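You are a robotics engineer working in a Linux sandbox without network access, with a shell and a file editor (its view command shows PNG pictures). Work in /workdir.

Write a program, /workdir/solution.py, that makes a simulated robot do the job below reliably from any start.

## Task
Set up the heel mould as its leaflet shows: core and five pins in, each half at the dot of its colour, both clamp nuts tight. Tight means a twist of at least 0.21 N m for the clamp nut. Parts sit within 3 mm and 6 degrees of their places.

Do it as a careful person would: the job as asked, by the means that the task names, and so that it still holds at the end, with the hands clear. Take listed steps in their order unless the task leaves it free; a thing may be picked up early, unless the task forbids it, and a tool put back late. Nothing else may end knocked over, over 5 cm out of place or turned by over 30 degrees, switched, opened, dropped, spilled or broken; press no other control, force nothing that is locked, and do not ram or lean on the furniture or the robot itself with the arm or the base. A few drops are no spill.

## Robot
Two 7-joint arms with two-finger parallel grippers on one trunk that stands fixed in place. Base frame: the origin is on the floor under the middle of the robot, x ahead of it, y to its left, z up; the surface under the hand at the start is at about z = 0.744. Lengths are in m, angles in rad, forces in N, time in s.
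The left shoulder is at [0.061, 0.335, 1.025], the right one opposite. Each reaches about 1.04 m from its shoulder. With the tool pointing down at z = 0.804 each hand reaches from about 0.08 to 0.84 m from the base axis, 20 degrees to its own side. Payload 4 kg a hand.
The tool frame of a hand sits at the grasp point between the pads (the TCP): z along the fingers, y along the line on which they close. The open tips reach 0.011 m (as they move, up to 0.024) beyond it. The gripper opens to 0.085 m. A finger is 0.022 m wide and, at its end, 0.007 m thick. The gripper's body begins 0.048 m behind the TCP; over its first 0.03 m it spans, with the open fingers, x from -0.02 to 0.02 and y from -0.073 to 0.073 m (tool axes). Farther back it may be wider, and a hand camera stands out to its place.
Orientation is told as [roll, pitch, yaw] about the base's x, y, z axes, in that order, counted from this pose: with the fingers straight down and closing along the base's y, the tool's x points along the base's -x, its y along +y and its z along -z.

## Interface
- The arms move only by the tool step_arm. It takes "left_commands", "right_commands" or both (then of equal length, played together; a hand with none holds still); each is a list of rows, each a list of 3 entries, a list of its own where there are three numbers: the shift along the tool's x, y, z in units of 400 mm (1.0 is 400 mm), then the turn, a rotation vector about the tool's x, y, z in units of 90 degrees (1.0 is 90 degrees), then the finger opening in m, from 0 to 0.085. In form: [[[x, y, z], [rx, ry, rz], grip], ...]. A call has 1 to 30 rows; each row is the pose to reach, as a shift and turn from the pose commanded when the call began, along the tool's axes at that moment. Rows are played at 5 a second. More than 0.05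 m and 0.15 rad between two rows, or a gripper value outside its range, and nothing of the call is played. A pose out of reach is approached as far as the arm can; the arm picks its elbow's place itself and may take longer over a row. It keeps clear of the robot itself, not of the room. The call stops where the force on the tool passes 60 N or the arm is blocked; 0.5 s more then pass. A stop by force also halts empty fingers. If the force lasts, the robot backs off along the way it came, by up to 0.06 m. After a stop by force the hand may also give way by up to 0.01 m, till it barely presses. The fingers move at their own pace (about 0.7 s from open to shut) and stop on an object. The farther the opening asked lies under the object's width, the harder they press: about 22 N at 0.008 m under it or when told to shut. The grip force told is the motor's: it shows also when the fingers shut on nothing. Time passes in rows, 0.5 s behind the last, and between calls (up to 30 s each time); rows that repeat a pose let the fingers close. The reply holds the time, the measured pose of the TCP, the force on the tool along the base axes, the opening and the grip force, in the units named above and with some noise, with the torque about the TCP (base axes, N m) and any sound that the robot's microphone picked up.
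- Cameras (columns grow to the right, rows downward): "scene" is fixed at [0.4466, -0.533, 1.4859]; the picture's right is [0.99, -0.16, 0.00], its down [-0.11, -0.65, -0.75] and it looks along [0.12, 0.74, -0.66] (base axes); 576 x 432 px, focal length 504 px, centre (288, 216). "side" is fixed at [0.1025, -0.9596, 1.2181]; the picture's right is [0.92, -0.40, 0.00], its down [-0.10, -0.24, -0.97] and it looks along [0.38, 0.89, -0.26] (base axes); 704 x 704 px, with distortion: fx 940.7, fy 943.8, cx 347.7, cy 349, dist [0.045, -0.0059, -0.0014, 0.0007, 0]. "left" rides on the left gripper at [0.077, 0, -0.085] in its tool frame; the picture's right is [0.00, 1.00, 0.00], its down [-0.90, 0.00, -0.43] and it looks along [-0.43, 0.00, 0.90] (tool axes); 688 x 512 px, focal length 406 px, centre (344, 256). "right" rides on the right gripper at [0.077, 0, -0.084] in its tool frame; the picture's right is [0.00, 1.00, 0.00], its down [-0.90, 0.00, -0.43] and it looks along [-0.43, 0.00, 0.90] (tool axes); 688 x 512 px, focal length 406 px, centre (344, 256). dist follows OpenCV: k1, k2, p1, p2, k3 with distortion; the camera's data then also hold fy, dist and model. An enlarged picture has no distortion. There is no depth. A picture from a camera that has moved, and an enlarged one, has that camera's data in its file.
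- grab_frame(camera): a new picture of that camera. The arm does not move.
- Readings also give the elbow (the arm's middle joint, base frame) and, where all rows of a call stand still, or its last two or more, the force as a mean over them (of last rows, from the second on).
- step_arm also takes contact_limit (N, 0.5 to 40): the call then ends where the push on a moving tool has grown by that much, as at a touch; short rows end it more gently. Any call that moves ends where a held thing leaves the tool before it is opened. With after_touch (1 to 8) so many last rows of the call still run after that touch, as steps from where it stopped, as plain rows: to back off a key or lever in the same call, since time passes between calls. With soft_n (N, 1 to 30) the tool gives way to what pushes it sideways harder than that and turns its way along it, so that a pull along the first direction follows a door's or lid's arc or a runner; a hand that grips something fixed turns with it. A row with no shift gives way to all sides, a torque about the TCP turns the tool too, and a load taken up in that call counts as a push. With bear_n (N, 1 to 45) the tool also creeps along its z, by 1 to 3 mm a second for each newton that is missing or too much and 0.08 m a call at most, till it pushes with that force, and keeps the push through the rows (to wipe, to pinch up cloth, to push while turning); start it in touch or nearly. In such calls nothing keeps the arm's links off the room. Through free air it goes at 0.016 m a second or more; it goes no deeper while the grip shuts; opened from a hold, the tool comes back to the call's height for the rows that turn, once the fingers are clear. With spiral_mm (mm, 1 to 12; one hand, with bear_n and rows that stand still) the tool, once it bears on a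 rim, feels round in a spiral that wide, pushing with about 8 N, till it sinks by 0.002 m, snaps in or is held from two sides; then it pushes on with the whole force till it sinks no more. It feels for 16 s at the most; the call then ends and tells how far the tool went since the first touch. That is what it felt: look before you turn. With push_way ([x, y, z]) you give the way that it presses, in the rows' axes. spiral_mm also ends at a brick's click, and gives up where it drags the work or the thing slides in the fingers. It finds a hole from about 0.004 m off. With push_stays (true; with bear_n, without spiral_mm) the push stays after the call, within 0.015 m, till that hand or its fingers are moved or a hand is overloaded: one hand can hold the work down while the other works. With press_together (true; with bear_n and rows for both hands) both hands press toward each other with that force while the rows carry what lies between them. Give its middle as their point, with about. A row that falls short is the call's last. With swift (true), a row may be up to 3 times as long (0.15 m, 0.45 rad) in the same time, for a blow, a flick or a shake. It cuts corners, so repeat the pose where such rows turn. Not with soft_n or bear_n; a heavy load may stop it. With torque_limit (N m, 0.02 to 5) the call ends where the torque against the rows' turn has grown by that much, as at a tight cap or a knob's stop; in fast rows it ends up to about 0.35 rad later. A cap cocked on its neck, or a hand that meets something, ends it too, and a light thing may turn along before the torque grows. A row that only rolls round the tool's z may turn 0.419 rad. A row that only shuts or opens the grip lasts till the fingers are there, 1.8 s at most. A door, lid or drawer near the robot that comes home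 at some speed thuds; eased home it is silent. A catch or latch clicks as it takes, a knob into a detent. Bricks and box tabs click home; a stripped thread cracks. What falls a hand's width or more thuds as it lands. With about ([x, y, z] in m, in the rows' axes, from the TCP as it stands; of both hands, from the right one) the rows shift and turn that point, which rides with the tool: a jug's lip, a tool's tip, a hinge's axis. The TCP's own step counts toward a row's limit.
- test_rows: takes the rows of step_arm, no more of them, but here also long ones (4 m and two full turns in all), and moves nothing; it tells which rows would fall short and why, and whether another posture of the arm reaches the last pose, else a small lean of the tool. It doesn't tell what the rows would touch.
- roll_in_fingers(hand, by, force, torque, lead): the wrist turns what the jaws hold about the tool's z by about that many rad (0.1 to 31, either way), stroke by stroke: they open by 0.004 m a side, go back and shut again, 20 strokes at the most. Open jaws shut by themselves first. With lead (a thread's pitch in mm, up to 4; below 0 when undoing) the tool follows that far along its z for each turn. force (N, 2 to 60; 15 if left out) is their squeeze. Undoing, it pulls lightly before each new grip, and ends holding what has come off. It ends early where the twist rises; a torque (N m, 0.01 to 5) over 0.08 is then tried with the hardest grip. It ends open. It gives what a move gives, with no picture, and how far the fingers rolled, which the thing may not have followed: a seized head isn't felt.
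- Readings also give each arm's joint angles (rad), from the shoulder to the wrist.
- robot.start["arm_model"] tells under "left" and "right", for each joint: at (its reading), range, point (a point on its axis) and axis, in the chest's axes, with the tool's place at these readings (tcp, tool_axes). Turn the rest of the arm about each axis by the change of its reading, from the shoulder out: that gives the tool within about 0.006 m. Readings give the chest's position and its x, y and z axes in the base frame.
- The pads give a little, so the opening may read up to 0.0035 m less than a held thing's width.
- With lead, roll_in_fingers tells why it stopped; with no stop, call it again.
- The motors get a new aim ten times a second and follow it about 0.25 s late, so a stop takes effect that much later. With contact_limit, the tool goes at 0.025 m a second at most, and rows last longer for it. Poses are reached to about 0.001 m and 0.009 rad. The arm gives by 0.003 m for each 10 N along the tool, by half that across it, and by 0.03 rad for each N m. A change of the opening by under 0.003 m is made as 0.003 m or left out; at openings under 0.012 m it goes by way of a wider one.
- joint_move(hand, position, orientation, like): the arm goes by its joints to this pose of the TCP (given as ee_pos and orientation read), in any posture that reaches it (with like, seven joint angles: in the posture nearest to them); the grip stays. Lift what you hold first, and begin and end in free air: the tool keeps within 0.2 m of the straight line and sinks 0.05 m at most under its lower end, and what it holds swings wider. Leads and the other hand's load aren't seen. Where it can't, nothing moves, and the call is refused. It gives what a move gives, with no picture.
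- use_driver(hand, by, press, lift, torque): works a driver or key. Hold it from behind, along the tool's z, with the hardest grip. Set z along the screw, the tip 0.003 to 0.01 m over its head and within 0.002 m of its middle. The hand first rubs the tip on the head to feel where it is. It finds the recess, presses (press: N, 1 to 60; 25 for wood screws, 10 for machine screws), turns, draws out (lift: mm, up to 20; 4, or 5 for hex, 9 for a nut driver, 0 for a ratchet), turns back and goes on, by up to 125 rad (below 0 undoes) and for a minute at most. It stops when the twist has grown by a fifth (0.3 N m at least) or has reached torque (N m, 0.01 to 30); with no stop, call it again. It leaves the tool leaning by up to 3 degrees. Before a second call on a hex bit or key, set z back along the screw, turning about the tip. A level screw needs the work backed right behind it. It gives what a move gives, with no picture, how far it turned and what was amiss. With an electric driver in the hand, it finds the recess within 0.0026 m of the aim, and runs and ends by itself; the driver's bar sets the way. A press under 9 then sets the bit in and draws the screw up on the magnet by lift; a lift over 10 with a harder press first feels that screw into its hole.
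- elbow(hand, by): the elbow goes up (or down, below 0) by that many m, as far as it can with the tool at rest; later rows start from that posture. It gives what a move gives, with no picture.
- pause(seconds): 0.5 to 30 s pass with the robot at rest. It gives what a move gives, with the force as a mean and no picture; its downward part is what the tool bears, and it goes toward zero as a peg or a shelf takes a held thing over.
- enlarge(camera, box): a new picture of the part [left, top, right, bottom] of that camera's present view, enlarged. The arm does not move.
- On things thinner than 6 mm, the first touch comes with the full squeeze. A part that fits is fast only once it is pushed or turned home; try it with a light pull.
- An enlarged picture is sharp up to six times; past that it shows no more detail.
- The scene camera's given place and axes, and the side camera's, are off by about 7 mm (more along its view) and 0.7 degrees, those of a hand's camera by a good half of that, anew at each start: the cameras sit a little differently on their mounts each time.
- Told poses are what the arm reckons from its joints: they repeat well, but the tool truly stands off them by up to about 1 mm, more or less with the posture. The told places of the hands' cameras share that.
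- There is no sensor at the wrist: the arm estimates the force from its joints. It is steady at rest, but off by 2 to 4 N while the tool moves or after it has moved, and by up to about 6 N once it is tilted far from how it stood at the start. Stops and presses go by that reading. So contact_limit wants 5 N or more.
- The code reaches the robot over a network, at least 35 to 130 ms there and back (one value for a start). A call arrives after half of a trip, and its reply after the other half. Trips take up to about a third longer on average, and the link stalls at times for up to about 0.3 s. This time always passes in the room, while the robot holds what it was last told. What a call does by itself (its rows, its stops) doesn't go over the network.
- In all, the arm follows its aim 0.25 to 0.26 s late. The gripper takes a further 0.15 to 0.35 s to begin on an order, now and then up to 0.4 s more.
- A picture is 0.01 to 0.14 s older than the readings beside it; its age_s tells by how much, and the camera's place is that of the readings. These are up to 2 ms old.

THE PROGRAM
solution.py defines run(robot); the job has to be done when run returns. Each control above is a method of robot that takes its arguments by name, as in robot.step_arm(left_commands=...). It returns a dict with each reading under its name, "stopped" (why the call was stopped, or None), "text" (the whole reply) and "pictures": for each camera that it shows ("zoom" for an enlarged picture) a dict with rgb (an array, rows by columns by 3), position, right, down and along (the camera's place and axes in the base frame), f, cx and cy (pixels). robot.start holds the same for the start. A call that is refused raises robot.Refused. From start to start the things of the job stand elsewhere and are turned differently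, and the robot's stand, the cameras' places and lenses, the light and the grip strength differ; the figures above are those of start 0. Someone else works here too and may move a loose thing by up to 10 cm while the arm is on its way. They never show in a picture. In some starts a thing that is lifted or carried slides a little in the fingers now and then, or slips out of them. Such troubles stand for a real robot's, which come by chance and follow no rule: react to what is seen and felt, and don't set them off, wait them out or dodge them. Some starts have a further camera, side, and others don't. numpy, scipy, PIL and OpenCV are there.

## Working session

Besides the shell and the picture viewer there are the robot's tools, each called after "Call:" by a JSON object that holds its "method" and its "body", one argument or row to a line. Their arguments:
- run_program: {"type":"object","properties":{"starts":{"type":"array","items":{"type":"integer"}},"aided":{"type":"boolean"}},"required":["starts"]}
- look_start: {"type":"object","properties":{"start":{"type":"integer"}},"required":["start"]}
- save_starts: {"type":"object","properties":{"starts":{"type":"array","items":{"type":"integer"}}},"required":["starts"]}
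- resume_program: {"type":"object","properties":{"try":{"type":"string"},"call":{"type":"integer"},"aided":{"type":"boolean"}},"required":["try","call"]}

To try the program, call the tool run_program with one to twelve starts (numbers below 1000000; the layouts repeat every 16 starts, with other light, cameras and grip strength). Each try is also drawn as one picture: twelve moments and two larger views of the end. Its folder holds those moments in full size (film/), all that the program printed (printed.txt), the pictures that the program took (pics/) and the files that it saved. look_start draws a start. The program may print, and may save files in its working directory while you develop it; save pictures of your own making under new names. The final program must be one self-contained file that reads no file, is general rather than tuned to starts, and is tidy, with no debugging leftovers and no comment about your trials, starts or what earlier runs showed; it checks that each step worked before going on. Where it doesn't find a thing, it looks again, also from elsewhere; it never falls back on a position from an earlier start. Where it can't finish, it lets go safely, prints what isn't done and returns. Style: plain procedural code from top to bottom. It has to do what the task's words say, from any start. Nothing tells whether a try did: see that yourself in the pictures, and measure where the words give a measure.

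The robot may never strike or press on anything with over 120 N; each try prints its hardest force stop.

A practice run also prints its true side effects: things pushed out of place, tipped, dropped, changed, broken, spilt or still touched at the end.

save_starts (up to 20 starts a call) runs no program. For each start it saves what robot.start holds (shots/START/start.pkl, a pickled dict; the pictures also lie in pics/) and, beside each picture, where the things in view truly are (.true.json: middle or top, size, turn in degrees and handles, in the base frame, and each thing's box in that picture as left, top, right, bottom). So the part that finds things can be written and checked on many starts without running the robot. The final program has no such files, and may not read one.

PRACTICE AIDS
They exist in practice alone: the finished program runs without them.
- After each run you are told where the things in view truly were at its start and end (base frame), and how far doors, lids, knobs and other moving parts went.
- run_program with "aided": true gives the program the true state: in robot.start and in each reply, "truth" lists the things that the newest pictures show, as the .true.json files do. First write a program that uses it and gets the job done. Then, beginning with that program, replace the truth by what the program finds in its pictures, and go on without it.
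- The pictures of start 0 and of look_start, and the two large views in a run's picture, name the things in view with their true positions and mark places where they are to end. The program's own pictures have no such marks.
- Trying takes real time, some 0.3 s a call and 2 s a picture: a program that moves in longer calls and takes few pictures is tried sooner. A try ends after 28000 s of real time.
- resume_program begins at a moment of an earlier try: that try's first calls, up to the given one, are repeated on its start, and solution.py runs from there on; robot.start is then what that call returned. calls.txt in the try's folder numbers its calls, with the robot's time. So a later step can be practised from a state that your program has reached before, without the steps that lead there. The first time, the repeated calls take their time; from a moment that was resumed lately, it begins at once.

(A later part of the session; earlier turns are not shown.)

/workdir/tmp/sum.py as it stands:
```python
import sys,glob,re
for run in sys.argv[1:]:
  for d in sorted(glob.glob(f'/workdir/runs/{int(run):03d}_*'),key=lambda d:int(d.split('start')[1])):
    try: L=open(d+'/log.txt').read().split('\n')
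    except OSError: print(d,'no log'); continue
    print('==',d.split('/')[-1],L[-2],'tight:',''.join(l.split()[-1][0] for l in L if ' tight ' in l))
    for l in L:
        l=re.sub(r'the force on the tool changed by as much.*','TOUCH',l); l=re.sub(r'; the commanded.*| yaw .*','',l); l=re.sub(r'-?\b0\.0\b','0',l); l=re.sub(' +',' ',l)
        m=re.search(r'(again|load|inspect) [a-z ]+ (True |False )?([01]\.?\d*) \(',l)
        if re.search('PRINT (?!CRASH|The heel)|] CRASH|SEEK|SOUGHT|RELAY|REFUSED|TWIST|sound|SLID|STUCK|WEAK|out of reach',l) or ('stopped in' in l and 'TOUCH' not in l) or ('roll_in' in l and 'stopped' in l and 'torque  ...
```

Call:
{"method": "run_program", "body": {
  "starts": [0,2,6,7,11,14],
  "aided": true
}}

```text
start 0: the program ran to its end; ended at 677 s after 462 calls; force stops 0; side effects: none; picture: runs/016_start0/film.png
truly, at the start (base frame, m): pocket core middle [0.493, 0.177, 0.758], turned 151.0 degrees; core pin middle [0.775, 0.202, 0.764], turned -87.0 degrees; core pin middle [0.776, 0.171, 0.764], turned -87.0 degrees; core pin middle [0.778, 0.139, 0.764], turned -87.0 degrees; core pin middle [0.78, 0.107, 0.764], turned -87.0 degrees; core pin middle [0.781, 0.075, 0.764], turned -87.0 degrees; chase frame middle [0.683, -0.115, 0.751], turned -4.0 degrees; red dot mould half middle [0.517, 0.416, 0.757], turned -39.0 degrees; blue dot mould half middle [0.615, 0.282, 0.757], turned -158.0 degrees; top plate middle [0.744, 0.474, 0.751], turned 57.0 degrees; sprue bush middle [0.725, 0.198, 0.755], turned 99.0 degrees; clamp nut middle [0.462, 0.098, 0.753], turned 144.0 degrees; clamp nut middle [0.474, 0.019, 0.753], turned 29.0 degrees; red block heel middle [0.612, -0.324, 0.767], turned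 -73.0 degrees
truly, at the end (base frame, m): pocket core middle [0.637, 0.104, 0.768], turned -85.0 degrees; core pin middle [0.775, 0.202, 0.764], turned -87.0 degrees; core pin middle [0.776, 0.171, 0.764], turned -87.0 degrees; core pin middle [0.778, 0.139, 0.764], turned -87.0 degrees; core pin middle [0.736, 0.111, 0.747], turned 106.0 degrees; core pin middle [0.653, 0.122, 0.77], turned 35.0 degrees; chase frame middle [0.683, -0.115, 0.751], turned -4.0 degrees; red dot mould half middle [0.517, 0.416, 0.757], turned -39.0 degrees; blue dot mould half middle [0.615, 0.282, 0.757], turned -158.0 degrees; top plate middle [0.744, 0.474, 0.751], turned 57.0 degrees; sprue bush middle [0.725, 0.198, 0.755], turned 99.0 degrees; clamp nut middle [0.462, 0.098, 0.753], turned 144.0 degrees; clamp nut middle [0.474, 0.019, 0.753], turned 29.0 degrees; red block heel middle [0.612, -0.324, 0.767], turned -73.0 degrees; red block heel middle [0.697, -0.316, 0.767], turned -105.0 degrees; gold trim plate middle [0.756, -0.241, 0.748], turned -70.0 degrees

start 2: the program ran to its end; ended at 1478 s after 586 calls; force stops 0; side effects: none; picture: runs/016_start2/film.png
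truly, at the start (base frame, m): pocket core middle [0.471, 0.045, 0.745], turned 63.0 degrees; core pin middle [0.759, -0.068, 0.752], turned -87.0 degrees; core pin middle [0.761, -0.1, 0.752], turned -87.0 degrees; core pin middle [0.762, -0.132, 0.752], turned -87.0 degrees; core pin middle [0.764, -0.164, 0.752], turned -87.0 degrees; core pin middle [0.766, -0.196, 0.752], turned -87.0 degrees; chase frame middle [0.646, -0.361, 0.739], turned 81.0 degrees; red dot mould half middle [0.581, 0.036, 0.745], turned 174.0 degrees; blue dot mould half middle [0.781, 0.058, 0.745], turned -168.0 degrees; top plate middle [0.632, 0.241, 0.739], turned -118.0 degrees; sprue bush middle [0.546, -0.15, 0.743], turned 25.0 degrees; clamp nut middle [0.453, -0.262, 0.741], turned 9.0 degrees; clamp nut middle [0.513, -0.408, 0.741], turned -111.0 degrees; red block heel middle [0.534, -0.55, 0.755], turned -84.0 degrees; red block heel middle [0.619, -0.559, 0.755], turned -116.0 degrees; bush stand middle [0.78, -0.263, 0.742], turned -96.0 degrees
truly, at the end (base frame, m): pocket core middle [0.637, -0.134, 0.755], turned -96.0 degrees; core pin middle [0.619, -0.148, 0.757], turned -5.0 degrees; core pin middle [0.652, -0.151, 0.757], turned -96.0 degrees; core pin middle [0.634, -0.16, 0.757], turned 127.0 degrees; core pin middle [0.621, -0.116, 0.757], turned 162.0 degrees; core pin middle [0.656, -0.12, 0.757], turned -81.0 degrees; chase frame middle [0.637, -0.138, 0.761], turned 84.0 degrees; red dot mould half middle [0.616, -0.136, 0.767], turned -96.0 degrees; blue dot mould half middle [0.657, -0.14, 0.767], turned -96.0 degrees; top plate middle [0.637, -0.139, 0.787], turned -96.0 degrees; sprue bush middle [0.637, -0.139, 0.793], turned 174.0 degrees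; clamp nut middle [0.63, -0.203, 0.803], turned -56.0 degrees; clamp nut middle [0.643, -0.074, 0.803], turned -37.0 degrees; red block heel middle [0.534, -0.55, 0.755], turned -84.0 degrees; red block heel middle [0.619, -0.559, 0.755], turned -116.0 degrees; gold trim plate middle [0.691, -0.496, 0.736], turned -81.0 degrees

start 6: the program ran to its end; ended at 1514 s after 576 calls; force stops 0; side effects: none; picture: runs/016_start6/film.png
truly, at the start (base frame, m): pocket core middle [0.393, 0.123, 0.761], turned 110.0 degrees; core pin middle [0.725, 0.228, 0.768], turned -97.0 degrees; core pin middle [0.721, 0.196, 0.768], turned -97.0 degrees; core pin middle [0.717, 0.164, 0.768], turned -97.0 degrees; core pin middle [0.713, 0.132, 0.768], turned -97.0 degrees; core pin middle [0.709, 0.101, 0.768], turned -97.0 degrees; chase frame middle [0.595, -0.135, 0.755], turned 111.0 degrees; red dot mould half middle [0.384, 0.317, 0.761], turned -175.0 degrees; blue dot mould half middle [0.658, 0.327, 0.761], turned 162.0 degrees; top plate middle [0.54, 0.468, 0.755], turned -44.0 degrees; sprue bush middle [0.764, -0.118, 0.761], turned 23.0 degrees; clamp nut middle [0.336, -0.007, 0.757], turned -41.0 degrees; clamp nut middle [0.367, -0.082, 0.757], turned -94.0 degrees; red block heel middle [0.536, -0.344, 0.771], turned -75.0 degrees; red block heel middle [0.621, -0.339, 0.771], turned -107.0 degrees; gold trim plate middle [0.683, -0.266, 0.752], turned -72.0 degrees
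truly, at the end (base frame, m): pocket core middle [0.575, 0.083, 0.771], turned -87.0 degrees; core pin middle [0.559, 0.067, 0.773], turned 123.0 degrees; core pin middle [0.592, 0.068, 0.773], turned 153.0 degrees; core pin middle [0.576, 0.057, 0.773], turned -104.0 degrees; core pin middle [0.556, 0.099, 0.773], turned -100.0 degrees; core pin middle [0.591, 0.1, 0.773], turned -104.0 degrees; chase frame middle [0.574, 0.079, 0.777], turned 93.0 degrees; red dot mould half middle [0.554, 0.078, 0.783], turned -87.0 degrees; blue dot mould half middle [0.594, 0.08, 0.783], turned -87.0 degrees; top plate middle [0.575, 0.079, 0.803], turned -87.0 degrees; sprue bush middle [0.575, 0.079, 0.809], turned 25.0 degrees; clamp nut middle [0.578, 0.014, 0.819], turned -35.0 degrees; clamp nut middle [0.571, 0.144, 0.819], turned -42.0 degrees; red block heel middle [0.536, -0.344, 0.771], turned -75.0 degrees; red block heel middle [0.621, -0.339, 0.771], turned -107.0 degrees; gold trim plate middle [0.683, -0.266, 0.752], turned -72.0 degrees

start 7: the program ran to its end; ended at 1222 s after 531 calls; force stops 0; side effects: none; picture: runs/016_start7/film.png
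truly, at the start (base frame, m): pocket core middle [0.438, 0.171, 0.744], turned -12.0 degrees; core pin middle [0.769, 0.028, 0.751], turned -108.0 degrees; core pin middle [0.759, -0.002, 0.751], turned -108.0 degrees; core pin middle [0.75, -0.033, 0.751], turned -108.0 degrees; core pin middle [0.74, -0.063, 0.751], turned -108.0 degrees; core pin middle [0.73, -0.094, 0.751], turned -108.0 degrees; chase frame middle [0.694, -0.269, 0.738], turned 146.0 degrees; red dot mould half middle [0.583, 0.128, 0.744], turned -96.0 degrees; blue dot mould half middle [0.732, 0.123, 0.744], turned 51.0 degrees; top plate middle [0.66, 0.285, 0.738], turned -134.0 degrees; sprue bush middle [0.461, -0.026, 0.744], turned 129.0 degrees; clamp nut middle [0.488, -0.167, 0.74], turned 106.0 degrees; clamp nut middle [0.517, -0.244, 0.74], turned 178.0 degrees; red block heel middle [0.495, -0.44, 0.754], turned -84.0 degrees; red block heel middle [0.58, -0.448, 0.754], turned -116.0 degrees; gold trim plate middle [0.652, -0.385, 0.735], turned -81.0 degrees
truly, at the end (base frame, m): pocket core middle [0.597, -0.025, 0.754], turned -95.0 degrees; core pin middle [0.579, -0.038, 0.756], turned 8.0 degrees; core pin middle [0.611, -0.041, 0.756], turned -108.0 degrees; core pin middle [0.594, -0.05, 0.756], turned 143.0 degrees; core pin middle [0.58, -0.006, 0.756], turned -111.0 degrees; core pin middle [0.615, -0.009, 0.756], turned -95.0 degrees; chase frame middle [0.596, -0.028, 0.76], turned 84.0 degrees; red dot mould half middle [0.576, -0.026, 0.766], turned -96.0 degrees; blue dot mould half middle [0.616, -0.03, 0.766], turned -96.0 degrees; top plate middle [0.596, -0.028, 0.786], turned -96.0 degrees; sprue bush middle [0.596, -0.028, 0.793], turned -50.0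 degrees; clamp nut middle [0.602, 0.037, 0.802], turned 165.0 degrees; clamp nut middle [0.59, -0.093, 0.802], turned -60.0 degrees; red block heel middle [0.495, -0.44, 0.754], turned -84.0 degrees; red block heel middle [0.58, -0.448, 0.754], turned -116.0 degrees; gold trim plate middle [0.652, -0.385, 0.735], turned -81.0 degrees

start 11: the program ran to its end; ended at 1291 s after 552 calls; force stops 0; side effects: none; picture: runs/016_start11/film.png
truly, at the start (base frame, m): pocket core middle [0.436, 0.047, 0.755], turned -20.0 degrees; core pin middle [0.774, -0.067, 0.762], turned -104.0 degrees; core pin middle [0.767, -0.098, 0.762], turned -104.0 degrees; core pin middle [0.759, -0.129, 0.762], turned -104.0 degrees; core pin middle [0.752, -0.16, 0.762], turned -104.0 degrees; core pin middle [0.744, -0.191, 0.762], turned -104.0 degrees; chase frame middle [0.613, -0.315, 0.749], turned -14.0 degrees; red dot mould half middle [0.518, -0.023, 0.755], turned -133.0 degrees; blue dot mould half middle [0.732, 0.06, 0.755], turned -113.0 degrees; top plate middle [0.698, 0.245, 0.749], turned 61.0 degrees; sprue bush middle [0.738, -0.421, 0.755], turned -138.0 degrees; clamp nut middle [0.468, -0.122, 0.751], turned 149.0 degrees; clamp nut middle [0.439, -0.273, 0.751], turned -4.0 degrees; bush stand middle [0.774, -0.267, 0.752], turned -95.0 degrees; red block heel middle [0.534, -0.558, 0.765], turned -83.0 degrees; core pin rack middle [0.759, -0.129, 0.75], turned -104.0 degrees
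truly, at the end (base frame, m): pocket core middle [0.63, -0.14, 0.765], turned -95.0 degrees; core pin middle [0.612, -0.154, 0.767], turned 25.0 degrees; core pin middle [0.645, -0.157, 0.767], turned -110.0 degrees; core pin middle [0.627, -0.166, 0.767], turned 130.0 degrees; core pin middle [0.613, -0.122, 0.767], turned -110.0 degrees; core pin middle [0.649, -0.125, 0.767], turned -95.0 degrees; chase frame middle [0.629, -0.144, 0.771], turned -95.0 degrees; red dot mould half middle [0.608, -0.142, 0.777], turned -95.0 degrees; blue dot mould half middle [0.649, -0.145, 0.777], turned -95.0 degrees; top plate middle [0.629, -0.144, 0.797], turned 85.0 degrees; sprue bush middle [0.629, -0.144, 0.803], turned -113.0 degrees; clamp nut middle [0.624, -0.209, 0.813], turned -1.0 degrees; clamp nut middle [0.635, -0.079, 0.813], turned 65.0 degrees; red block heel middle [0.534, -0.558, 0.765], turned -83.0 degrees; red block heel middle [0.618, -0.564, 0.765], turned -115.0 degrees; gold trim plate middle [0.689, -0.5, 0.746], turned -80.0 degrees

start 14: the program ran to its end; ended at 1211 s after 543 calls; force stops 0; side effects: none; picture: runs/016_start14/film.png
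truly, at the start (base frame, m): pocket core middle [0.38, 0.226, 0.76], turned -77.0 degrees; core pin middle [0.741, 0.134, 0.767], turned -89.0 degrees; core pin middle [0.742, 0.102, 0.767], turned -89.0 degrees; core pin middle [0.742, 0.07, 0.767], turned -89.0 degrees; core pin middle [0.743, 0.038, 0.767], turned -89.0 degrees; core pin middle [0.743, 0.006, 0.767], turned -89.0 degrees; chase frame middle [0.643, -0.199, 0.753], turned -92.0 degrees; red dot mould half middle [0.454, 0.213, 0.76], turned -117.0 degrees; blue dot mould half middle [0.694, 0.232, 0.76], turned -143.0 degrees; top plate middle [0.6, 0.386, 0.754], turned 160.0 degrees; sprue bush middle [0.712, -0.042, 0.759], turned -77.0 degrees; clamp nut middle [0.4, -0.126, 0.756], turned 139.0 degrees; clamp nut middle [0.435, -0.187, 0.756], turned -26.0 degrees; bush stand middle [0.738, -0.089, 0.757], turned -92.0 degrees; red block heel middle [0.509, -0.39, 0.769], turned -80.0 degrees; gold trim plate middle [0.663, -0.326, 0.751], turned -77.0 degrees
truly, at the end (base frame, m): pocket core middle [0.588, 0.031, 0.77], turned -92.0 degrees; core pin middle [0.571, 0.016, 0.772], turned 134.0 degrees; core pin middle [0.603, 0.015, 0.772], turned -62.0 degrees; core pin middle [0.587, 0.005, 0.772], turned 27.0 degrees; core pin middle [0.571, 0.048, 0.772], turned -92.0 degrees; core pin middle [0.606, 0.047, 0.772], turned 27.0 degrees; chase frame middle [0.587, 0.027, 0.775], turned -92.0 degrees; red dot mould half middle [0.567, 0.028, 0.782], turned -93.0 degrees; blue dot mould half middle [0.608, 0.027, 0.782], turned -93.0 degrees; top plate middle [0.587, 0.027, 0.802], turned -93.0 degrees; sprue bush middle [0.588, 0.027, 0.808], turned 176.0 degrees; clamp nut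 middle [0.591, 0.092, 0.818], turned 66.0 degrees; clamp nut middle [0.585, -0.038, 0.818], turned -69.0 degrees; red block heel middle [0.509, -0.39, 0.769], turned -80.0 degrees; red block heel middle [0.594, -0.393, 0.769], turned -112.0 degrees; gold trim plate middle [0.663, -0.326, 0.751], turned -77.0 degrees
```

```bash
cd /workdir && python3 tmp/sum.py 16 | cut -c1-200 | head -120
```

```text
== 016_start0 [462 677s] cpu 29 tight: 
   [125 206s] < step_arm stopped in row 14 (left hand): the held thing left the tool
   [125 206s] PRINT Setback: the pin slipped out of the fingers.
   [125 206s] SEEK pin [698. 110. 111.]
   [135 222s] inspect pin False 0.17 (0 0.4 1.0 | -0.1 0.2 0) err [-0.1 -0. 1.6] tilt 0
   [139 222s] inspect pin False 0.13 (0.6 -0.4 6.5 | -0.3 0.7 0) err [-0.2 0.7 7.1] tilt 0
   [167 265s] PRINT Setback: the pin is nowhere to be seen.
   [167 265s] SEEK pin [698. 110. 111.]
   [177 280s] inspect pin False 0.16 (-0.2 -0.1 2.2 | -0.5 -0.7 0) err [ 0.3 -0.2 2.8] tilt 0
   [181 280s] inspect pin False 0.14 (0.6 -0.2 6.7 | 0.4 0.9 0) err [-0.1 0.9 7.4] tilt 0
   [209 322s] PRINT Setback: the pin is nowhere to be seen.
   [209 322s] SEEK pin [698. 110. 111.]
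   [219 338s] inspect pin False 0.18 (0 -0.3 7.9 | -0.5 -0.8 0) err [0.5 0. 8.6] tilt 0
   [223 338s] inspect pin False 0.16 (0.4 -0.2 8.0 | 0.1 0.5 0) err [-0.1 0.6 8.6] tilt 0
   [251 381s] PRINT Setback: the pin is nowhere to be seen.
   [251 381s] SEEK pin [698. 110. 111.]
   [261 396s] inspect pin False 0.18 (0.7 0.3 0.1 | -0.2 0.5 0) err [-0.1 0.9 0.7] tilt 0
   [265 396s] inspect pin False 0.13 (0.4 -0.3 6.7 | -0.5 0.6 0) err [-0.3 0.6 7.3] tilt 0
   [293 440s] PRINT Setback: the pin is nowhere to be seen.
   [293 440s] SEEK pin [698. 110. 111.]
   [303 455s] inspect pin False 0.17 (-0.1 0 0.6 | -0.3 -0.5 0) err [ 0.1 -0.3 1.3] tilt 0
   [307 455s] inspect pin False 0.14 (0.8 0.4 7.5 | 0 -0.1 0) err [-1. 0.7 8.1] tilt 0
   [335 498s] PRINT Setback: the pin is nowhere to be seen.
   [335 498s] SEEK pin [698. 110. 111.]
   [345 514s] inspect pin False 0.14 (0.6 -0.3 -0.3 | -0.3 -0.2 0) err [0.4 0.6 0.4] tilt 0
   [349 514s] inspect pin False 0.15 (-0.1 0.8 -0.6 | -0.7 0.5 0) err [-1.5 -0.1 -0. ] tilt 0
   [377 557s] PRINT Setback: the pin is nowhere to be seen.
   [377 557s] SEEK pin [698. 110. 111.]
   [387 572s] inspect pin False 0.16 (0.1 0.3 -0.5 | -0.5 0.3 0) err [-0.3 0.1 0.2] tilt 0
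   [391 572s] inspect pin False 0.13 (1.0 0 7.4 | -0.6 -0.2 0) err [-0.8 0.8 8.1] tilt 0
   [419 615s] PRINT Setback: the pin is nowhere to be seen.
   [419 615s] SEEK pin [698. 110. 111.]
   [429 630s] inspect pin False 0.16 (-0.3 0.7 8.5 | -0.5 -0.2 0) err [-0.8 -0.3 9.2] tilt 0
   [433 630s] inspect pin False 0.15 (0 -0.5 7.9 | 0.1 -0.2 0) err [-0.2 0. 8.6] tilt 0
   [461 673s] PRINT Setback: the pin is nowhere to be seen.
   [462 677s] PRINT Not done: pin, pin, pin, pin, chase frame, red half, blue half, top plate, sprue bush, clamp nut, clamp nut, tightening the nuts.
== 016_start2 [586 1478s] cpu 31 tight: FFTFTFTT
   [70 159s] < step_arm left hand out of reach, approached as far as the arm can: row 4 (row 4: joint 4 at its end (1 is at the shoulder); short by 0.012 m and 0 rad) | None
   [71 162s] < step_arm left hand out of reach, approached as far as the arm can: row 6 (row 6: joint 4 at its end (1 is at the shoulder); short by 0.012 m and 0 rad) | None
   [72 165s] < step_arm left hand out of reach, approached as far as the arm can: row 6 (row 6: joint 4 at its end (1 is at the shoulder); short by 0.012 m and 0 rad) | None
   [72 165s] PRINT Setback: the left hand didn't get where it was sent.
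   [77 181s] SEEK core [445. -69. 13.]
   [81 187s] SOUGHT core 0.84 (449.2 -69.5 732.1 | 0 0 0.6) err [-0.4 -1.5 0.1] tilt 0
   [159 304s] load pin 0.87 (4.3 -0.6 -0.7 | -0.1 -6.7 -0.1) SLID err [-0.6 -2.4 2. ] tilt 0
   [171 320s] inspect pin False 0.47 (-0.5 -0.4 0.3 | 0.6 0.8 0) err [-0.1 -0.6 0.4] tilt 5
   [171 320s] PRINT Setback: the pin isn't at its place.
   [171 320s] SEEK pin [ 635. -161. 34.]
   [177 326s] inspect pin False 0.61 (-0.8 -0.4 1.8 | 2.0 -0.7 0) err [-0.4 0.1 1.9] tilt 5
   [177 326s] SOUGHT pin 0.61 (634.1 -160.1 744.0 | 2.0 -0.7 -95.6) err [-0.4 0.1 1.9] tilt 5
   [211 373s] load pin 0.79 (-3.1 0.8 2.7 | -0.1 5.1 -0.1) SLID err [-0.2 -0.1 -2.3] tilt 0
   [283 489s] PLAN blue half left RELAY 5.8 (784.6 44.8 773.8 | 0 20.0 -167.7) (398.5 -122.5 773.7 | 0 20.0 0)
   [294 517s] SEEK blue half [ 400. -135. 13.]
   [300 536s] SOUGHT blue half 0.96 (400.1 -155.0 732.0 | 0 0 -0.3) err [ 0.2 -0.2 -0. ] tilt 0
   [445 1154s] < roll_in_fingers fingers rolled: 1.763 / strokes: 3 / stopped: it turns too hard, or the strokes slip, at about 0.25 N m | it turns too hard, or the strokes 
   [540 1432s] TWIST free -0.16 held [-0. 0.25 0.16 -0.04] Y [ 0 0 0 -1 -1] 20.6
   [582 1469s] TWIST free -0.09 held [ 0.1 -0.03 0.26 0.07] Y [0 0 0 0 0] 20.7
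== 016_start6 [576 1514s] cpu 34 tight: FFFTTFTFTT
   [93 190s] STUCK (-0.1 0.3 3.1 | 0 0.1 0) [-1.6, 2.7, 4.9]
   [136 238s] again pin 0.57 (0.5 -2.6 0 | 0 0 0) err [-0.3 -1.9 0.2] tilt 0
   [159 266s] again pin 0.61 (0.6 -2.4 0 | 0 0 0) err [ 1.4 -2.7 0.2] tilt 0
   [167 277s] load pin 0.79 (0.5 0.8 0.1 | 0.1 6.7 0) SLID err [-1.5 -1.3 0.5] tilt 1
   [183 299s] again pin 0.19 () err [ 3. -1. 0.2] tilt 0
   [183 299s] PRINT Setback: the pin isn't where it was.
   [183 299s] SEEK pin [727. 227. 20.]
   [187 310s] again pin rack 0.17 () 
   [195 317s] inspect pin False 0.13 (-0.7 -0.7 1.7 | -0.3 -0.1 0) err [-1.7 -1.8 1.8] tilt 0
   [199 317s] inspect pin False 0.1 (-0.7 -0.8 1.6 | 0 0.4 0) err [-1.5 -1. 1.8] tilt 0
   [203 317s] inspect pin False 0.1 (-0.3 0 0.1 | -0.7 0.1 0) err [-2.3 -0.8 0.2] tilt 0
   [207 317s] inspect pin False 0.11 (-0.1 -0.6 1.9 | 0.3 -0.2 0) err [-0.4 -1. 2. ] tilt 0
   [211 317s] SOUGHT pin 0.69 (723.5 227.5 752.3 | 0.6 0 82.7) err [-0.3 -0.5 -0.7] tilt 0
   [281 445s] STUCK (-0.1 0.4 9.6 | 0.2 0 0) [-0.8, -0.7, -1.9]
   [419 976s] < roll_in_fingers fingers rolled: 2.793 / strokes: 3 / stopped: it turns too hard, or the strokes slip, at about 0.22 N m | it turns too hard, or the strokes s
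   [530 1467s] TWIST free 0.04 held [0.23 0.31 0.39 0.18] Y [0 0 0 0 0] 20.9
   [572 1506s] TWIST free 0.04 held [0.39 0.34 0.26 0.37] Y [0 0 0 0 0] 21.1
== 016_start7 [531 1222s] cpu 26 tight: FFTFTT
   [245 416s] load blue half 0.63 (2.3 0.6 3.4 | 0.4 0.5 0.1) SLID err [ 1.4 1.9 -1.1] tilt 0
   [250 427s] STUCK (-0.8 0.2 7.3 | -0.1 0 -0.2) [-0.2, 1.3, -0.7]
   [253 429s] load blue half 0.91 (-2.9 0.2 -2.9 | -0.3 -0.5 0.4) SLID err [ 0.3 -1. -0.6] tilt 1
   [277 466s] PLAN sprue bush left RELAY 11.9 (450.5 -32.3 757.1 | 0 45.0 -150.0) (328.5 -21.6 757.1 | 0 -45.0 30.0)
   [287 492s] SEEK sprue bush [341. -14. 12.]
   [293 511s] SOUGHT sprue bush 0.91 (332.1 -26.5 744.1 | -3.1 90.0 26.6) err [ 0.2 -1.1 0.1] tilt 90
   [485 1175s] TWIST free 0 held [0.17 0.54 0.36 0.16] Y [ 0 0 0 0 -1] 34.0
   [527 1213s] TWIST free 0.02 held [0.36 0.35 0.58 0.29] Y [0 0 0 0 0] 34.0
== 016_start11 [552 1291s] cpu 34 tight: FFTFTT
   [80 148s] < step_arm left hand out of reach, approached as far as the arm can: row 18 (row 18: joint 4 at its end (1 is at the shoulder); short by 0.012 m and 0 rad) | No
   [81 150s] < step_arm left hand out of reach, approached as far as the arm can: row 6 (row 6: joint 4 at its end (1 is at the shoulder); short by 0.012 m and 0 rad) | None
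   [82 153s] < step_arm left hand out of reach, approached as far as the arm can: row 6 (row 6: joint 4 at its end (1 is at the shoulder); short by 0.012 m and 0 rad) | None
   [82 153s] PRINT Setback: the left hand didn't get where it was sent.
   [86 164s] SEEK core [ 355. -135. 13.]
   [92 182s] SOUGHT core 0.89 (350.0 -134.0 742.4 | 0 0 -179.4) err [-1.5 0. 0.4] tilt 0
   [267 430s] PLAN blue half left RELAY 4.2 (734.3 98.5 775.3 | 0 6.0 157.1) (336.4 -18.5 775.3 | 0 6.0 180.0)
   [279 462s] SEEK blue half [350. -55. 13.]
   [283 469s] SOUGHT blue half 0.91 (330.7 -55.7 742.4 | 0 0 -90.3) err [ 0.6 -0.8 0.4] tilt 0
   [428 1070s] < roll_in_fingers fingers rolled: 2.339 / strokes: 3 / stopped: it turns too hard, or the strokes slip, at about 0.29 N m | it turns too hard, or the strokes 
   [506 1248s] TWIST free 0.18 held [0.3 0.58 0.43 0.36] Y [0 0 0 0 0] 26.9
   [548 1283s] TWIST free 0.17 held [0.53 0.34 0.57 0.55] Y [0 0 0 0 0] 26.5
== 016_start14 [543 1211s] cpu 32 tight: FFTT
   [265 431s] again top plate 0.08 () err [42.7 36.5 -0.5] tilt 0
   [265 431s] PRINT Setback: the top plate isn't where it was.
   [265 431s] SEEK top plate [598. 385. 7.]
   [269 438s] SOUGHT top plate 0.99 (552.0 345.3 746.6 | 0 0 161.6) err [-1. -1.7 -0.4] tilt 0
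   [284 468s] PLAN sprue bush right RELAY 13.3 (714.5 -54.9 772.1 | 0 -45.0 105.0) (328.5 61.6 772.0 | 0 45.0 150.0)
   [296 500s] SEEK sprue bush [340. 55. 13.]
   [301 514s] SOUGHT sprue bush 0.9 (324.8 58.6 759.1 | 176.8 90.0 146.6) err [-2.2 -0.9 -0.9] tilt 90
   [313 540s] load sprue bush 0.89 (2.3 0.9 -3.7 | 0 -6.0 0) SLID err [-2.9 0.3 3.4] tilt 0
   [315 546s] STUCK (0.2 -0.3 3.5 | -0.1 0.1 -0.1) [-2.3, 2.2, 7.5]
   [322 552s] STUCK (0.4 -0.2 3.7 | 0.1 0 0.3) [-1.3, 1.1, 2.6]
   [330 558s] STUCK (0.8 0.2 15.7 | 0 -0.1 -0.1) [-2.8, 1.5, 1.4]
   [335 559s] load sprue bush 0.9 (-1.7 -0.1 3.0 | 0 5.7 -0.1) SLID err [-0.9 -0.5 1.1] tilt 4
   [432 1062s] < roll_in_fingers fingers rolled: 2.094 / strokes: 3 / stopped: it turns too hard, or the strokes slip, at about 0.25 N m | it turns too hard, or the strokes 
   [494 1152s] TWIST free 0.14 held [0.59 0.53 0.38 0.67] Y [ 0 0 0 0 -1] 27.3
   [539 1202s] TWIST free -0.1 held [0.23 0.11 0.46 0.27] Y [0 0 0 0 0] 27.7
```

```bash
cd /workdir && ls && wc -l src/*.py && cat src/a_shapes.py
```

```text
build.py
pics
runs
shots
solution.py
src
start0
tmp
  291 src/a_shapes.py
  303 src/b_vision.py
  263 src/c_motion.py
  241 src/d_sight.py
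  101 src/e_plan.py
  184 src/f_handle.py
  114 src/g_job.py
   40 src/hooks.py
   68 src/z_debug.py
 1605 total
"""Set up the heel mould: core, five pins, chase frame, two halves, top plate, bush, two nuts.

Things are found by fitting their edges to pictures from the hand cameras. Poses are 4 x 4
matrices in the robot's base frame, in metres; drawings of the parts are in millimetres.
"""
import re
from itertools import product
from types import SimpleNamespace as Record

import cv2
import numpy as np
from scipy.optimize import least_squares
from scipy.spatial import ConvexHull, cKDTree
from scipy.spatial.transform import Rotation

MM = 0.001
DEG = np.pi / 180
HANDS = ("left", "right")
UP = np.array([0.0, 0.0, 1.0])


# ---------------------------------------------------------------- poses

def pose_of(shift=(0, 0, 0), turn=(0, 0, 0)):
    pose = np.eye(4)
    pose[:3, :3] = cv2.Rodrigues(np.array(turn, float))[0]
    pose[:3, 3] = shift
    return pose


def yawed(angle):
    return pose_of(turn=(0, 0, angle))


def shifted(pose, shift):
    return pose_of(shift) @ pose


def raised(pose, height):
    return shifted(pose, height * UP)


def inverse(pose):
    return np.linalg.inv(pose)


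def apply(pose, points):
    return points @ pose[:3, :3].T + pose[:3, 3]


def turn_between(a, b):
    """Rotation vector, in the axes of pose a, that turns a into b."""
    return Rotation.from_matrix(a[:3, :3].T @ b[:3, :3]).as_rotvec()


def length(vectors):
    return np.linalg.norm(vectors, axis=-1)


def unit(vectors):
    return vectors / (length(vectors)[..., None] + 1e-12)


DOWN = pose_of(turn=(0, np.pi, 0))


# ---------------------------------------------------------------- drawings of the parts
# The mould's frame: origin on top of the base plate, x towards the pocket's round end,
# y towards the blue dot. Every other part has its origin on its underside.

PLATE_HEIGHT = 22.2 * MM
PIN_HOLES = [(-20.3, 17.6), (-20.3, -17.6), (22.0, 0.0), (11.5, 16.3), (11.5, -16.3)]
STUDS = [(65.0, 0.0), (-65.0, 0.0)]
RACK_HOLES = [(32.0 * i, 0.0) for i in range(-2, 3)]


def circle(radius, x=0.0, y=0.0, corners=24):
    angles = np.arange(corners) * 2 * np.pi / corners
    return np.c_[x + radius * np.cos(angles), y + radius * np.sin(angles)]


def mirrored(half):
    return np.array(list(half) + [(x, -y) for x, y in half[::-1] if y], float)


def slab(x, y, cut_x=0.0, cut_y=0.0):
    corners = [(x, y - cut_y), (x - cut_x, y), (cut_x - x, y), (-x, y - cut_y)]
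    return mirrored(list(dict.fromkeys(corners)))


def line(outline, z, pitch=4.0):
    """Points along a closed outline, each with its direction."""
    rows = []
    for a, b in zip(outline, np.roll(outline, -1, axis=0)):
        count = max(1, int(length(b - a) / pitch))
        rows += [[*(a + (b - a) * (i + 0.5) / count), z, *unit(b - a), 0] for i in range(count)]
    return np.array(rows)


def rim(radius, z, x=0.0, y=0.0):
    return line(circle(radius * 1.008, x, y), z)[::1 if radius > 8 else 2]


def solid_of(corners):
    planes = np.unique(ConvexHull(corners).equations.round(6), axis=0)
    return Record(corners=corners, planes=planes)


def skin_of(outline, low, high):
    """Points on the faces of a convex prism, each with its outward normal."""
    pitch = min(3.0, np.ptp(outline, axis=0).min() / 3)
    border = line(outline, 0, 3.0)
    outward = np.c_[border[:, 4], -border[:, 3], border[:, 5]]
    outward *= np.sign(((border[:, :2] - outline.mean(0)) * outward[:, :2]).sum(1))[:, None]
    rows = [np.c_[border[:, :3] + z * UP, outward]
            for z in np.linspace(low, high, int((high - low) / 5) + 2)]
    xs, ys = (np.arange(a + pitch / 2, b, pitch) for a, b in zip(outline.min(0), outline.max(0)))
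    contour = outline.astype(np.float32)
    inner = [(x, y) for x in xs for y in ys if cv2.pointPolygonTest(contour, (x, y), True) > 0.5]
    rows += [np.array([(x, y, z, 0, 0, way) for x, y in inner]) for z, way in ((low, -1), (high, 1))]
    return np.vstack(rows)


def tip_reach(opening):
    """How far the fingertips stand beyond the TCP; they swing on links 57 mm long."""
    return np.sqrt(0.057 ** 2 - (opening / 2 - 0.006) ** 2) - 0.033


def holds_at(x, y, level, width, leans=(0, 6, 12, 20, 30), flips=(0, 180), side=DOWN):
    """Grips that close along the part's y, turned by the flips and leaning, with the fingertips down to a level."""
    holds = []
    for flip in flips:
        for lean in sorted({way * lean for lean in leans for way in (-1, 1)}):
            corner = -np.copysign(MM, lean)
            offset = np.interp(abs(lean), (0, 10, 20, 30, 45, 60, 90), (11, 8, 5, 4, 4, -1, -7))
            tool = (pose_of(MM * np.array([x, y, level])) @ yawed(flip * DEG) @ side
                    @ pose_of((corner * offset, 0, 0), (0, lean * DEG, 0))
                    @ pose_of((-corner * 11, 0, -tip_reach(width * MM))))
            holds.append(Record(tool=tool, width=width * MM, spot=(x * MM, y * MM)))
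    return holds


def shape_of(colour, prisms, lines, anchor, posts=(), dots=(), turns=1, tilts=(0,), holds=()):
    """A part's model.

    prisms: convex (outline, low, high). lines: its edges. posts: upright cylinders or corners
    (x, y, radius, low, high). anchor: (point, colour, radius) of a patch that is easy to spot.
    dots: (point, colour). turns: its symmetry about z, 0 if round. tilts: angles about y at
    which it can rest. holds: the ways to grip it.
    """
    prisms = [(np.array(outline, float), low, high) for outline, low, high in prisms]
    solids = [solid_of(MM * np.array([(x, y, z) for x, y in outline for z in (low, high)]))
              for outline, low, high in prisms]
    corners = np.vstack([solid.corners for solid in solids])
    middle = (corners.min(0) + corners.max(0)) / 2
    skin = np.vstack([skin_of(*prism) for prism in prisms])
    edges = np.vstack(lines)
    return Record(colour=colour, solids=solids, corners=corners, middle=middle,
                  radius=length(corners - middle).max(), skin=MM * skin[:, :3], normals=skin[:, 3:],
                  edges=np.c_[MM * edges[:, :3], edges[:, 3:]], posts=MM * np.array(posts),
                  anchor=(MM * np.array(anchor[0]), anchor[1], MM * anchor[2]),
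                  dots=[(MM * np.array(point), shade) for point, shade in dots],
                  turns=turns, tilts=tilts, holds=holds)


def base_shape():
    outline = slab(105, 75, 8, 8)
    bolts = [(circle(6, x, y, 6), 0, 4) for x in (-92, 92) for y in (-61, 61)]
    studs = [(circle(radius, x, y, 12), low, high) for x, y in STUDS
             for radius, low, high in ((5.6, 0, 24), (4.1, 24, 54))]
    return shape_of(
        "grey", [(outline, -22, 0)] + bolts + studs,
        [line(outline, 0, 8), rim(4, 0, 0, 64), rim(4, 0, 0, -64)]
        + [rim(3.4, 0, x, y) for x, y in PIN_HOLES] + [rim(2.9, 54, x, y) for x, y in STUDS],
        ((0, -64, 0), "red", 4), dots=[((0, -64, 0), "red"), ((0, 64, 0), "blue")])


def core_shape():
    outline = mirrored([(-21.3, 11.85), (-1.0, 12.7), (5.4, 11.75), (10.1, 9.05), (13.15, 4.85), (14.15, 0)])
    face = mirrored([(-19.25, 10.75), (-1.3, 11.5), (4.35, 10.65), (8.5, 8.2), (11.2, 4.4), (12.1, 0)])
    return shape_of(
        "brass", [(outline, 1.75, 24.25), (face, 0, 26)],
        [line(face, 26, 2), line(outline, 24.25, 2), line(outline, 1.75, 2)],
        ((-3.5, 0, 15), "brass", 15), posts=[(-21.3, y, 0, 2, 24) for y in (-11.85, 11.85)],
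        holds=holds_at(-3, 0, 14, 25.4) + holds_at(-3.6, 0, 8, 35.4, flips=(90, 270)))


def pin_shape():
    return shape_of(
        "steel", [(circle(2, corners=12), 0, 30)], [rim(1.3, 30), rim(1.3, 0)],
        ((0, 0, 15), "steel", 4), posts=[(0, 0, 2, 1, 29)], turns=0,
        holds=holds_at(0, 0, 21, 4, flips=(0,)))


def frame_shape():
    outline = slab(82.1, 51.8, 30.1, 21.8)
    end = mirrored([(82.1, 30), (52, 51.8), (43.6, 51.8)])
    bar = np.array([(-43.6, 40.6), (43.6, 40.6), (43.6, 51.8), (-43.6, 51.8)])
    return shape_of(
        "blue", [(piece * side, 0, 13) for piece in (end, bar) for side in (-1, 1)],
        [line(outline, 13, 5), line(outline, 0, 8), line(slab(43.6, 40.6), 0, 6)]
        + [rim(5.9, 13, x, y) for x, y in STUDS],
        ((0, 0, 10), "blue", 75), turns=2,
        holds=holds_at(0, 46.2, 2, 11.2, leans=(0, 6, 12, 20)))


def half_shape(colour, side):
    arc = [(4.5 + 25.4 * np.sin(a), 25.4 * np.cos(a)) for a in np.linspace(0, np.pi / 2, 7)]
    cavity = [(-30.2, 23.6)] + arc
    outline = [(-30.2, 0)] + cavity + [(42.8, 0), (42.8, 39.7), (-42.8, 39.7), (-42.8, 0)]
    pieces = [[a, b, (b[0], 39.7), (a[0], 39.7)] for a, b in zip(cavity[:4], cavity[1:5])]
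    pieces += [[a, b, (42.8, b[1]), (42.8, a[1])] for a, b in zip(cavity[4:], cavity[5:])]
    pieces += [[cavity[4], (42.8, cavity[4][1]), (42.8, 39.7), (cavity[4][0], 39.7)],
               [(-42.8, 0), (-30.2, 0), (-30.2, 39.7), (-42.8, 39.7)]]
    outline = np.array(outline) * (1, side)
    dot = (0, 32.6 * side, 26)
    return shape_of(
        "grey", [(np.array(piece) * (1, side), 0, 26) for piece in pieces],
        [line(outline, 26, 3), line(outline, 0, 9), rim(4, 26, *dot[:2])],
        (dot, colour, 4), dots=[(dot, colour)],
        holds=holds_at(-4.4, 32.3 * side, 15.5, 15) + holds_at(-36.5, 7 * side, 8, 12.6, flips=(90, 270)))


def top_shape():
    outline = slab(82.1, 29.1, 10.1, 10.1)
    return shape_of(
        "grey", [(outline, 0, 14)],
        [line(outline, 14), line(outline, 0, 12), rim(7.4, 14)] + [rim(5.75, 14, x, y) for x, y in STUDS],
        ((0, 0, 14), "grey", 40), turns=2, holds=holds_at(0, 0, 2.5, 58.2, leans=(0, 6, 12, 20)))


def bush_shape():
    return shape_of(
        "brass", [(circle(4.8), 0, 1.2), (circle(6), 1.2, 13.5), (circle(13), 13.5, 24.4), (circle(11.8), 24.4, 25.6)],
        [rim(4.8, 0), rim(6, 13.5), rim(13, 13.5), rim(13, 24.4), rim(11.8, 25.6), rim(5.6, 25.6)],
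        ((0, 0, 16), "brass", 13), posts=[(0, 0, 6, 1.2, 13.5), (0, 0, 13, 13.5, 24.4)],
        turns=0, tilts=(0, 61, 90, 180),
        holds=holds_at(0, 0, 15, 26, (0, 10, 20, 30, 45, 60, 90), (0,))
        + holds_at(0, 0, 24, 26, (0, 20, 45), (0,), np.eye(4)))


def nut_shape():
    angles = np.arange(56) * 2 * np.pi / 56
    outline = circle(1, corners=56) * (14.02 + 1.05 * np.cos(7 * angles))[:, None]
    return shape_of(
        "red", [(circle(9), 0, 4), (circle(14.6), 4, 18)], [line(outline, 18), rim(4.32, 18)],
        ((0, 0, 13), "red", 14), turns=7,
        holds=holds_at(0, 0, 6, 29.4))


def rack_shape():
    return shape_of(
        "wood", [(slab(80, 15), 0, 16)],
        [line(slab(80, 15), 16), line(slab(80, 15), 0, 8)] + [rim(3.25, 16, x, y) for x, y in RACK_HOLES],
        ((0, 0, 12), "wood", 55), turns=2)


def stand_shape():
    return shape_of(
        "wood", [(slab(20, 20), 0, 20)], [line(slab(20, 20), 20), line(slab(20, 20), 0, 8), rim(7, 20)],
        ((0, 0, 12), "wood", 22), turns=4)


SHAPES = {"base plate": base_shape(), "pin rack": rack_shape(), "chase frame": frame_shape(),
          "red half": half_shape("red", -1), "blue half": half_shape("blue", 1),
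          "top plate": top_shape(), "bush stand": stand_shape(), "clamp nut": nut_shape(),
          "sprue bush": bush_shape(), "core": core_shape(), "pin": pin_shape()}


def resting(shape, tilt, yaw):
    """Pose of a part that rests on the plane z = 0 with its middle over the origin."""
    pose = yawed(yaw) @ pose_of(turn=(0, tilt * DEG, 0))
    return shifted(pose, -np.r_[apply(pose, shape.middle)[:2], apply(pose, shape.corners)[:, 2].min()])


def gripper_boxes(opening):
    """(low, high) corners in the tool frame: six boxes of the fingers, then the hand."""
    gap, tip = opening / 2 / MM, tip_reach(opening) / MM
    finger = [((-11, gap, tip - 38), (11, gap + 7, tip)),
              ((-8, gap + 7, tip - 38), (8, gap + 14, tip - 6)),
              ((-17, max(gap - 12, min(gap, 6)), -50), (17, min(gap + 42, 76), tip - 38))]
    other = [((x0, -y1, z0), (x1, -y0, z1)) for (x0, y0, z0), (x1, y1, z1) in finger]
    hand = [((-20, -74, -100), (20, 74, -48)), ((-40, -40, -300), (40, 40, -98)),
            ((35, -15, -125), (92, 15, -83)), ((35, -15, -125), (100, 15, -98)),
            ((-56, -15, -123), (-30, 15, -83)), ((30, -49, -175), (83, 49, -138))]
    return MM * np.array(finger + other + hand)


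def box_corners(boxes):
    picks = np.array([(i, j, k) for i in (0, 1) for j in (0, 1) for k in (0, 1)])
    return boxes[:, picks, (0, 1, 2)]
```

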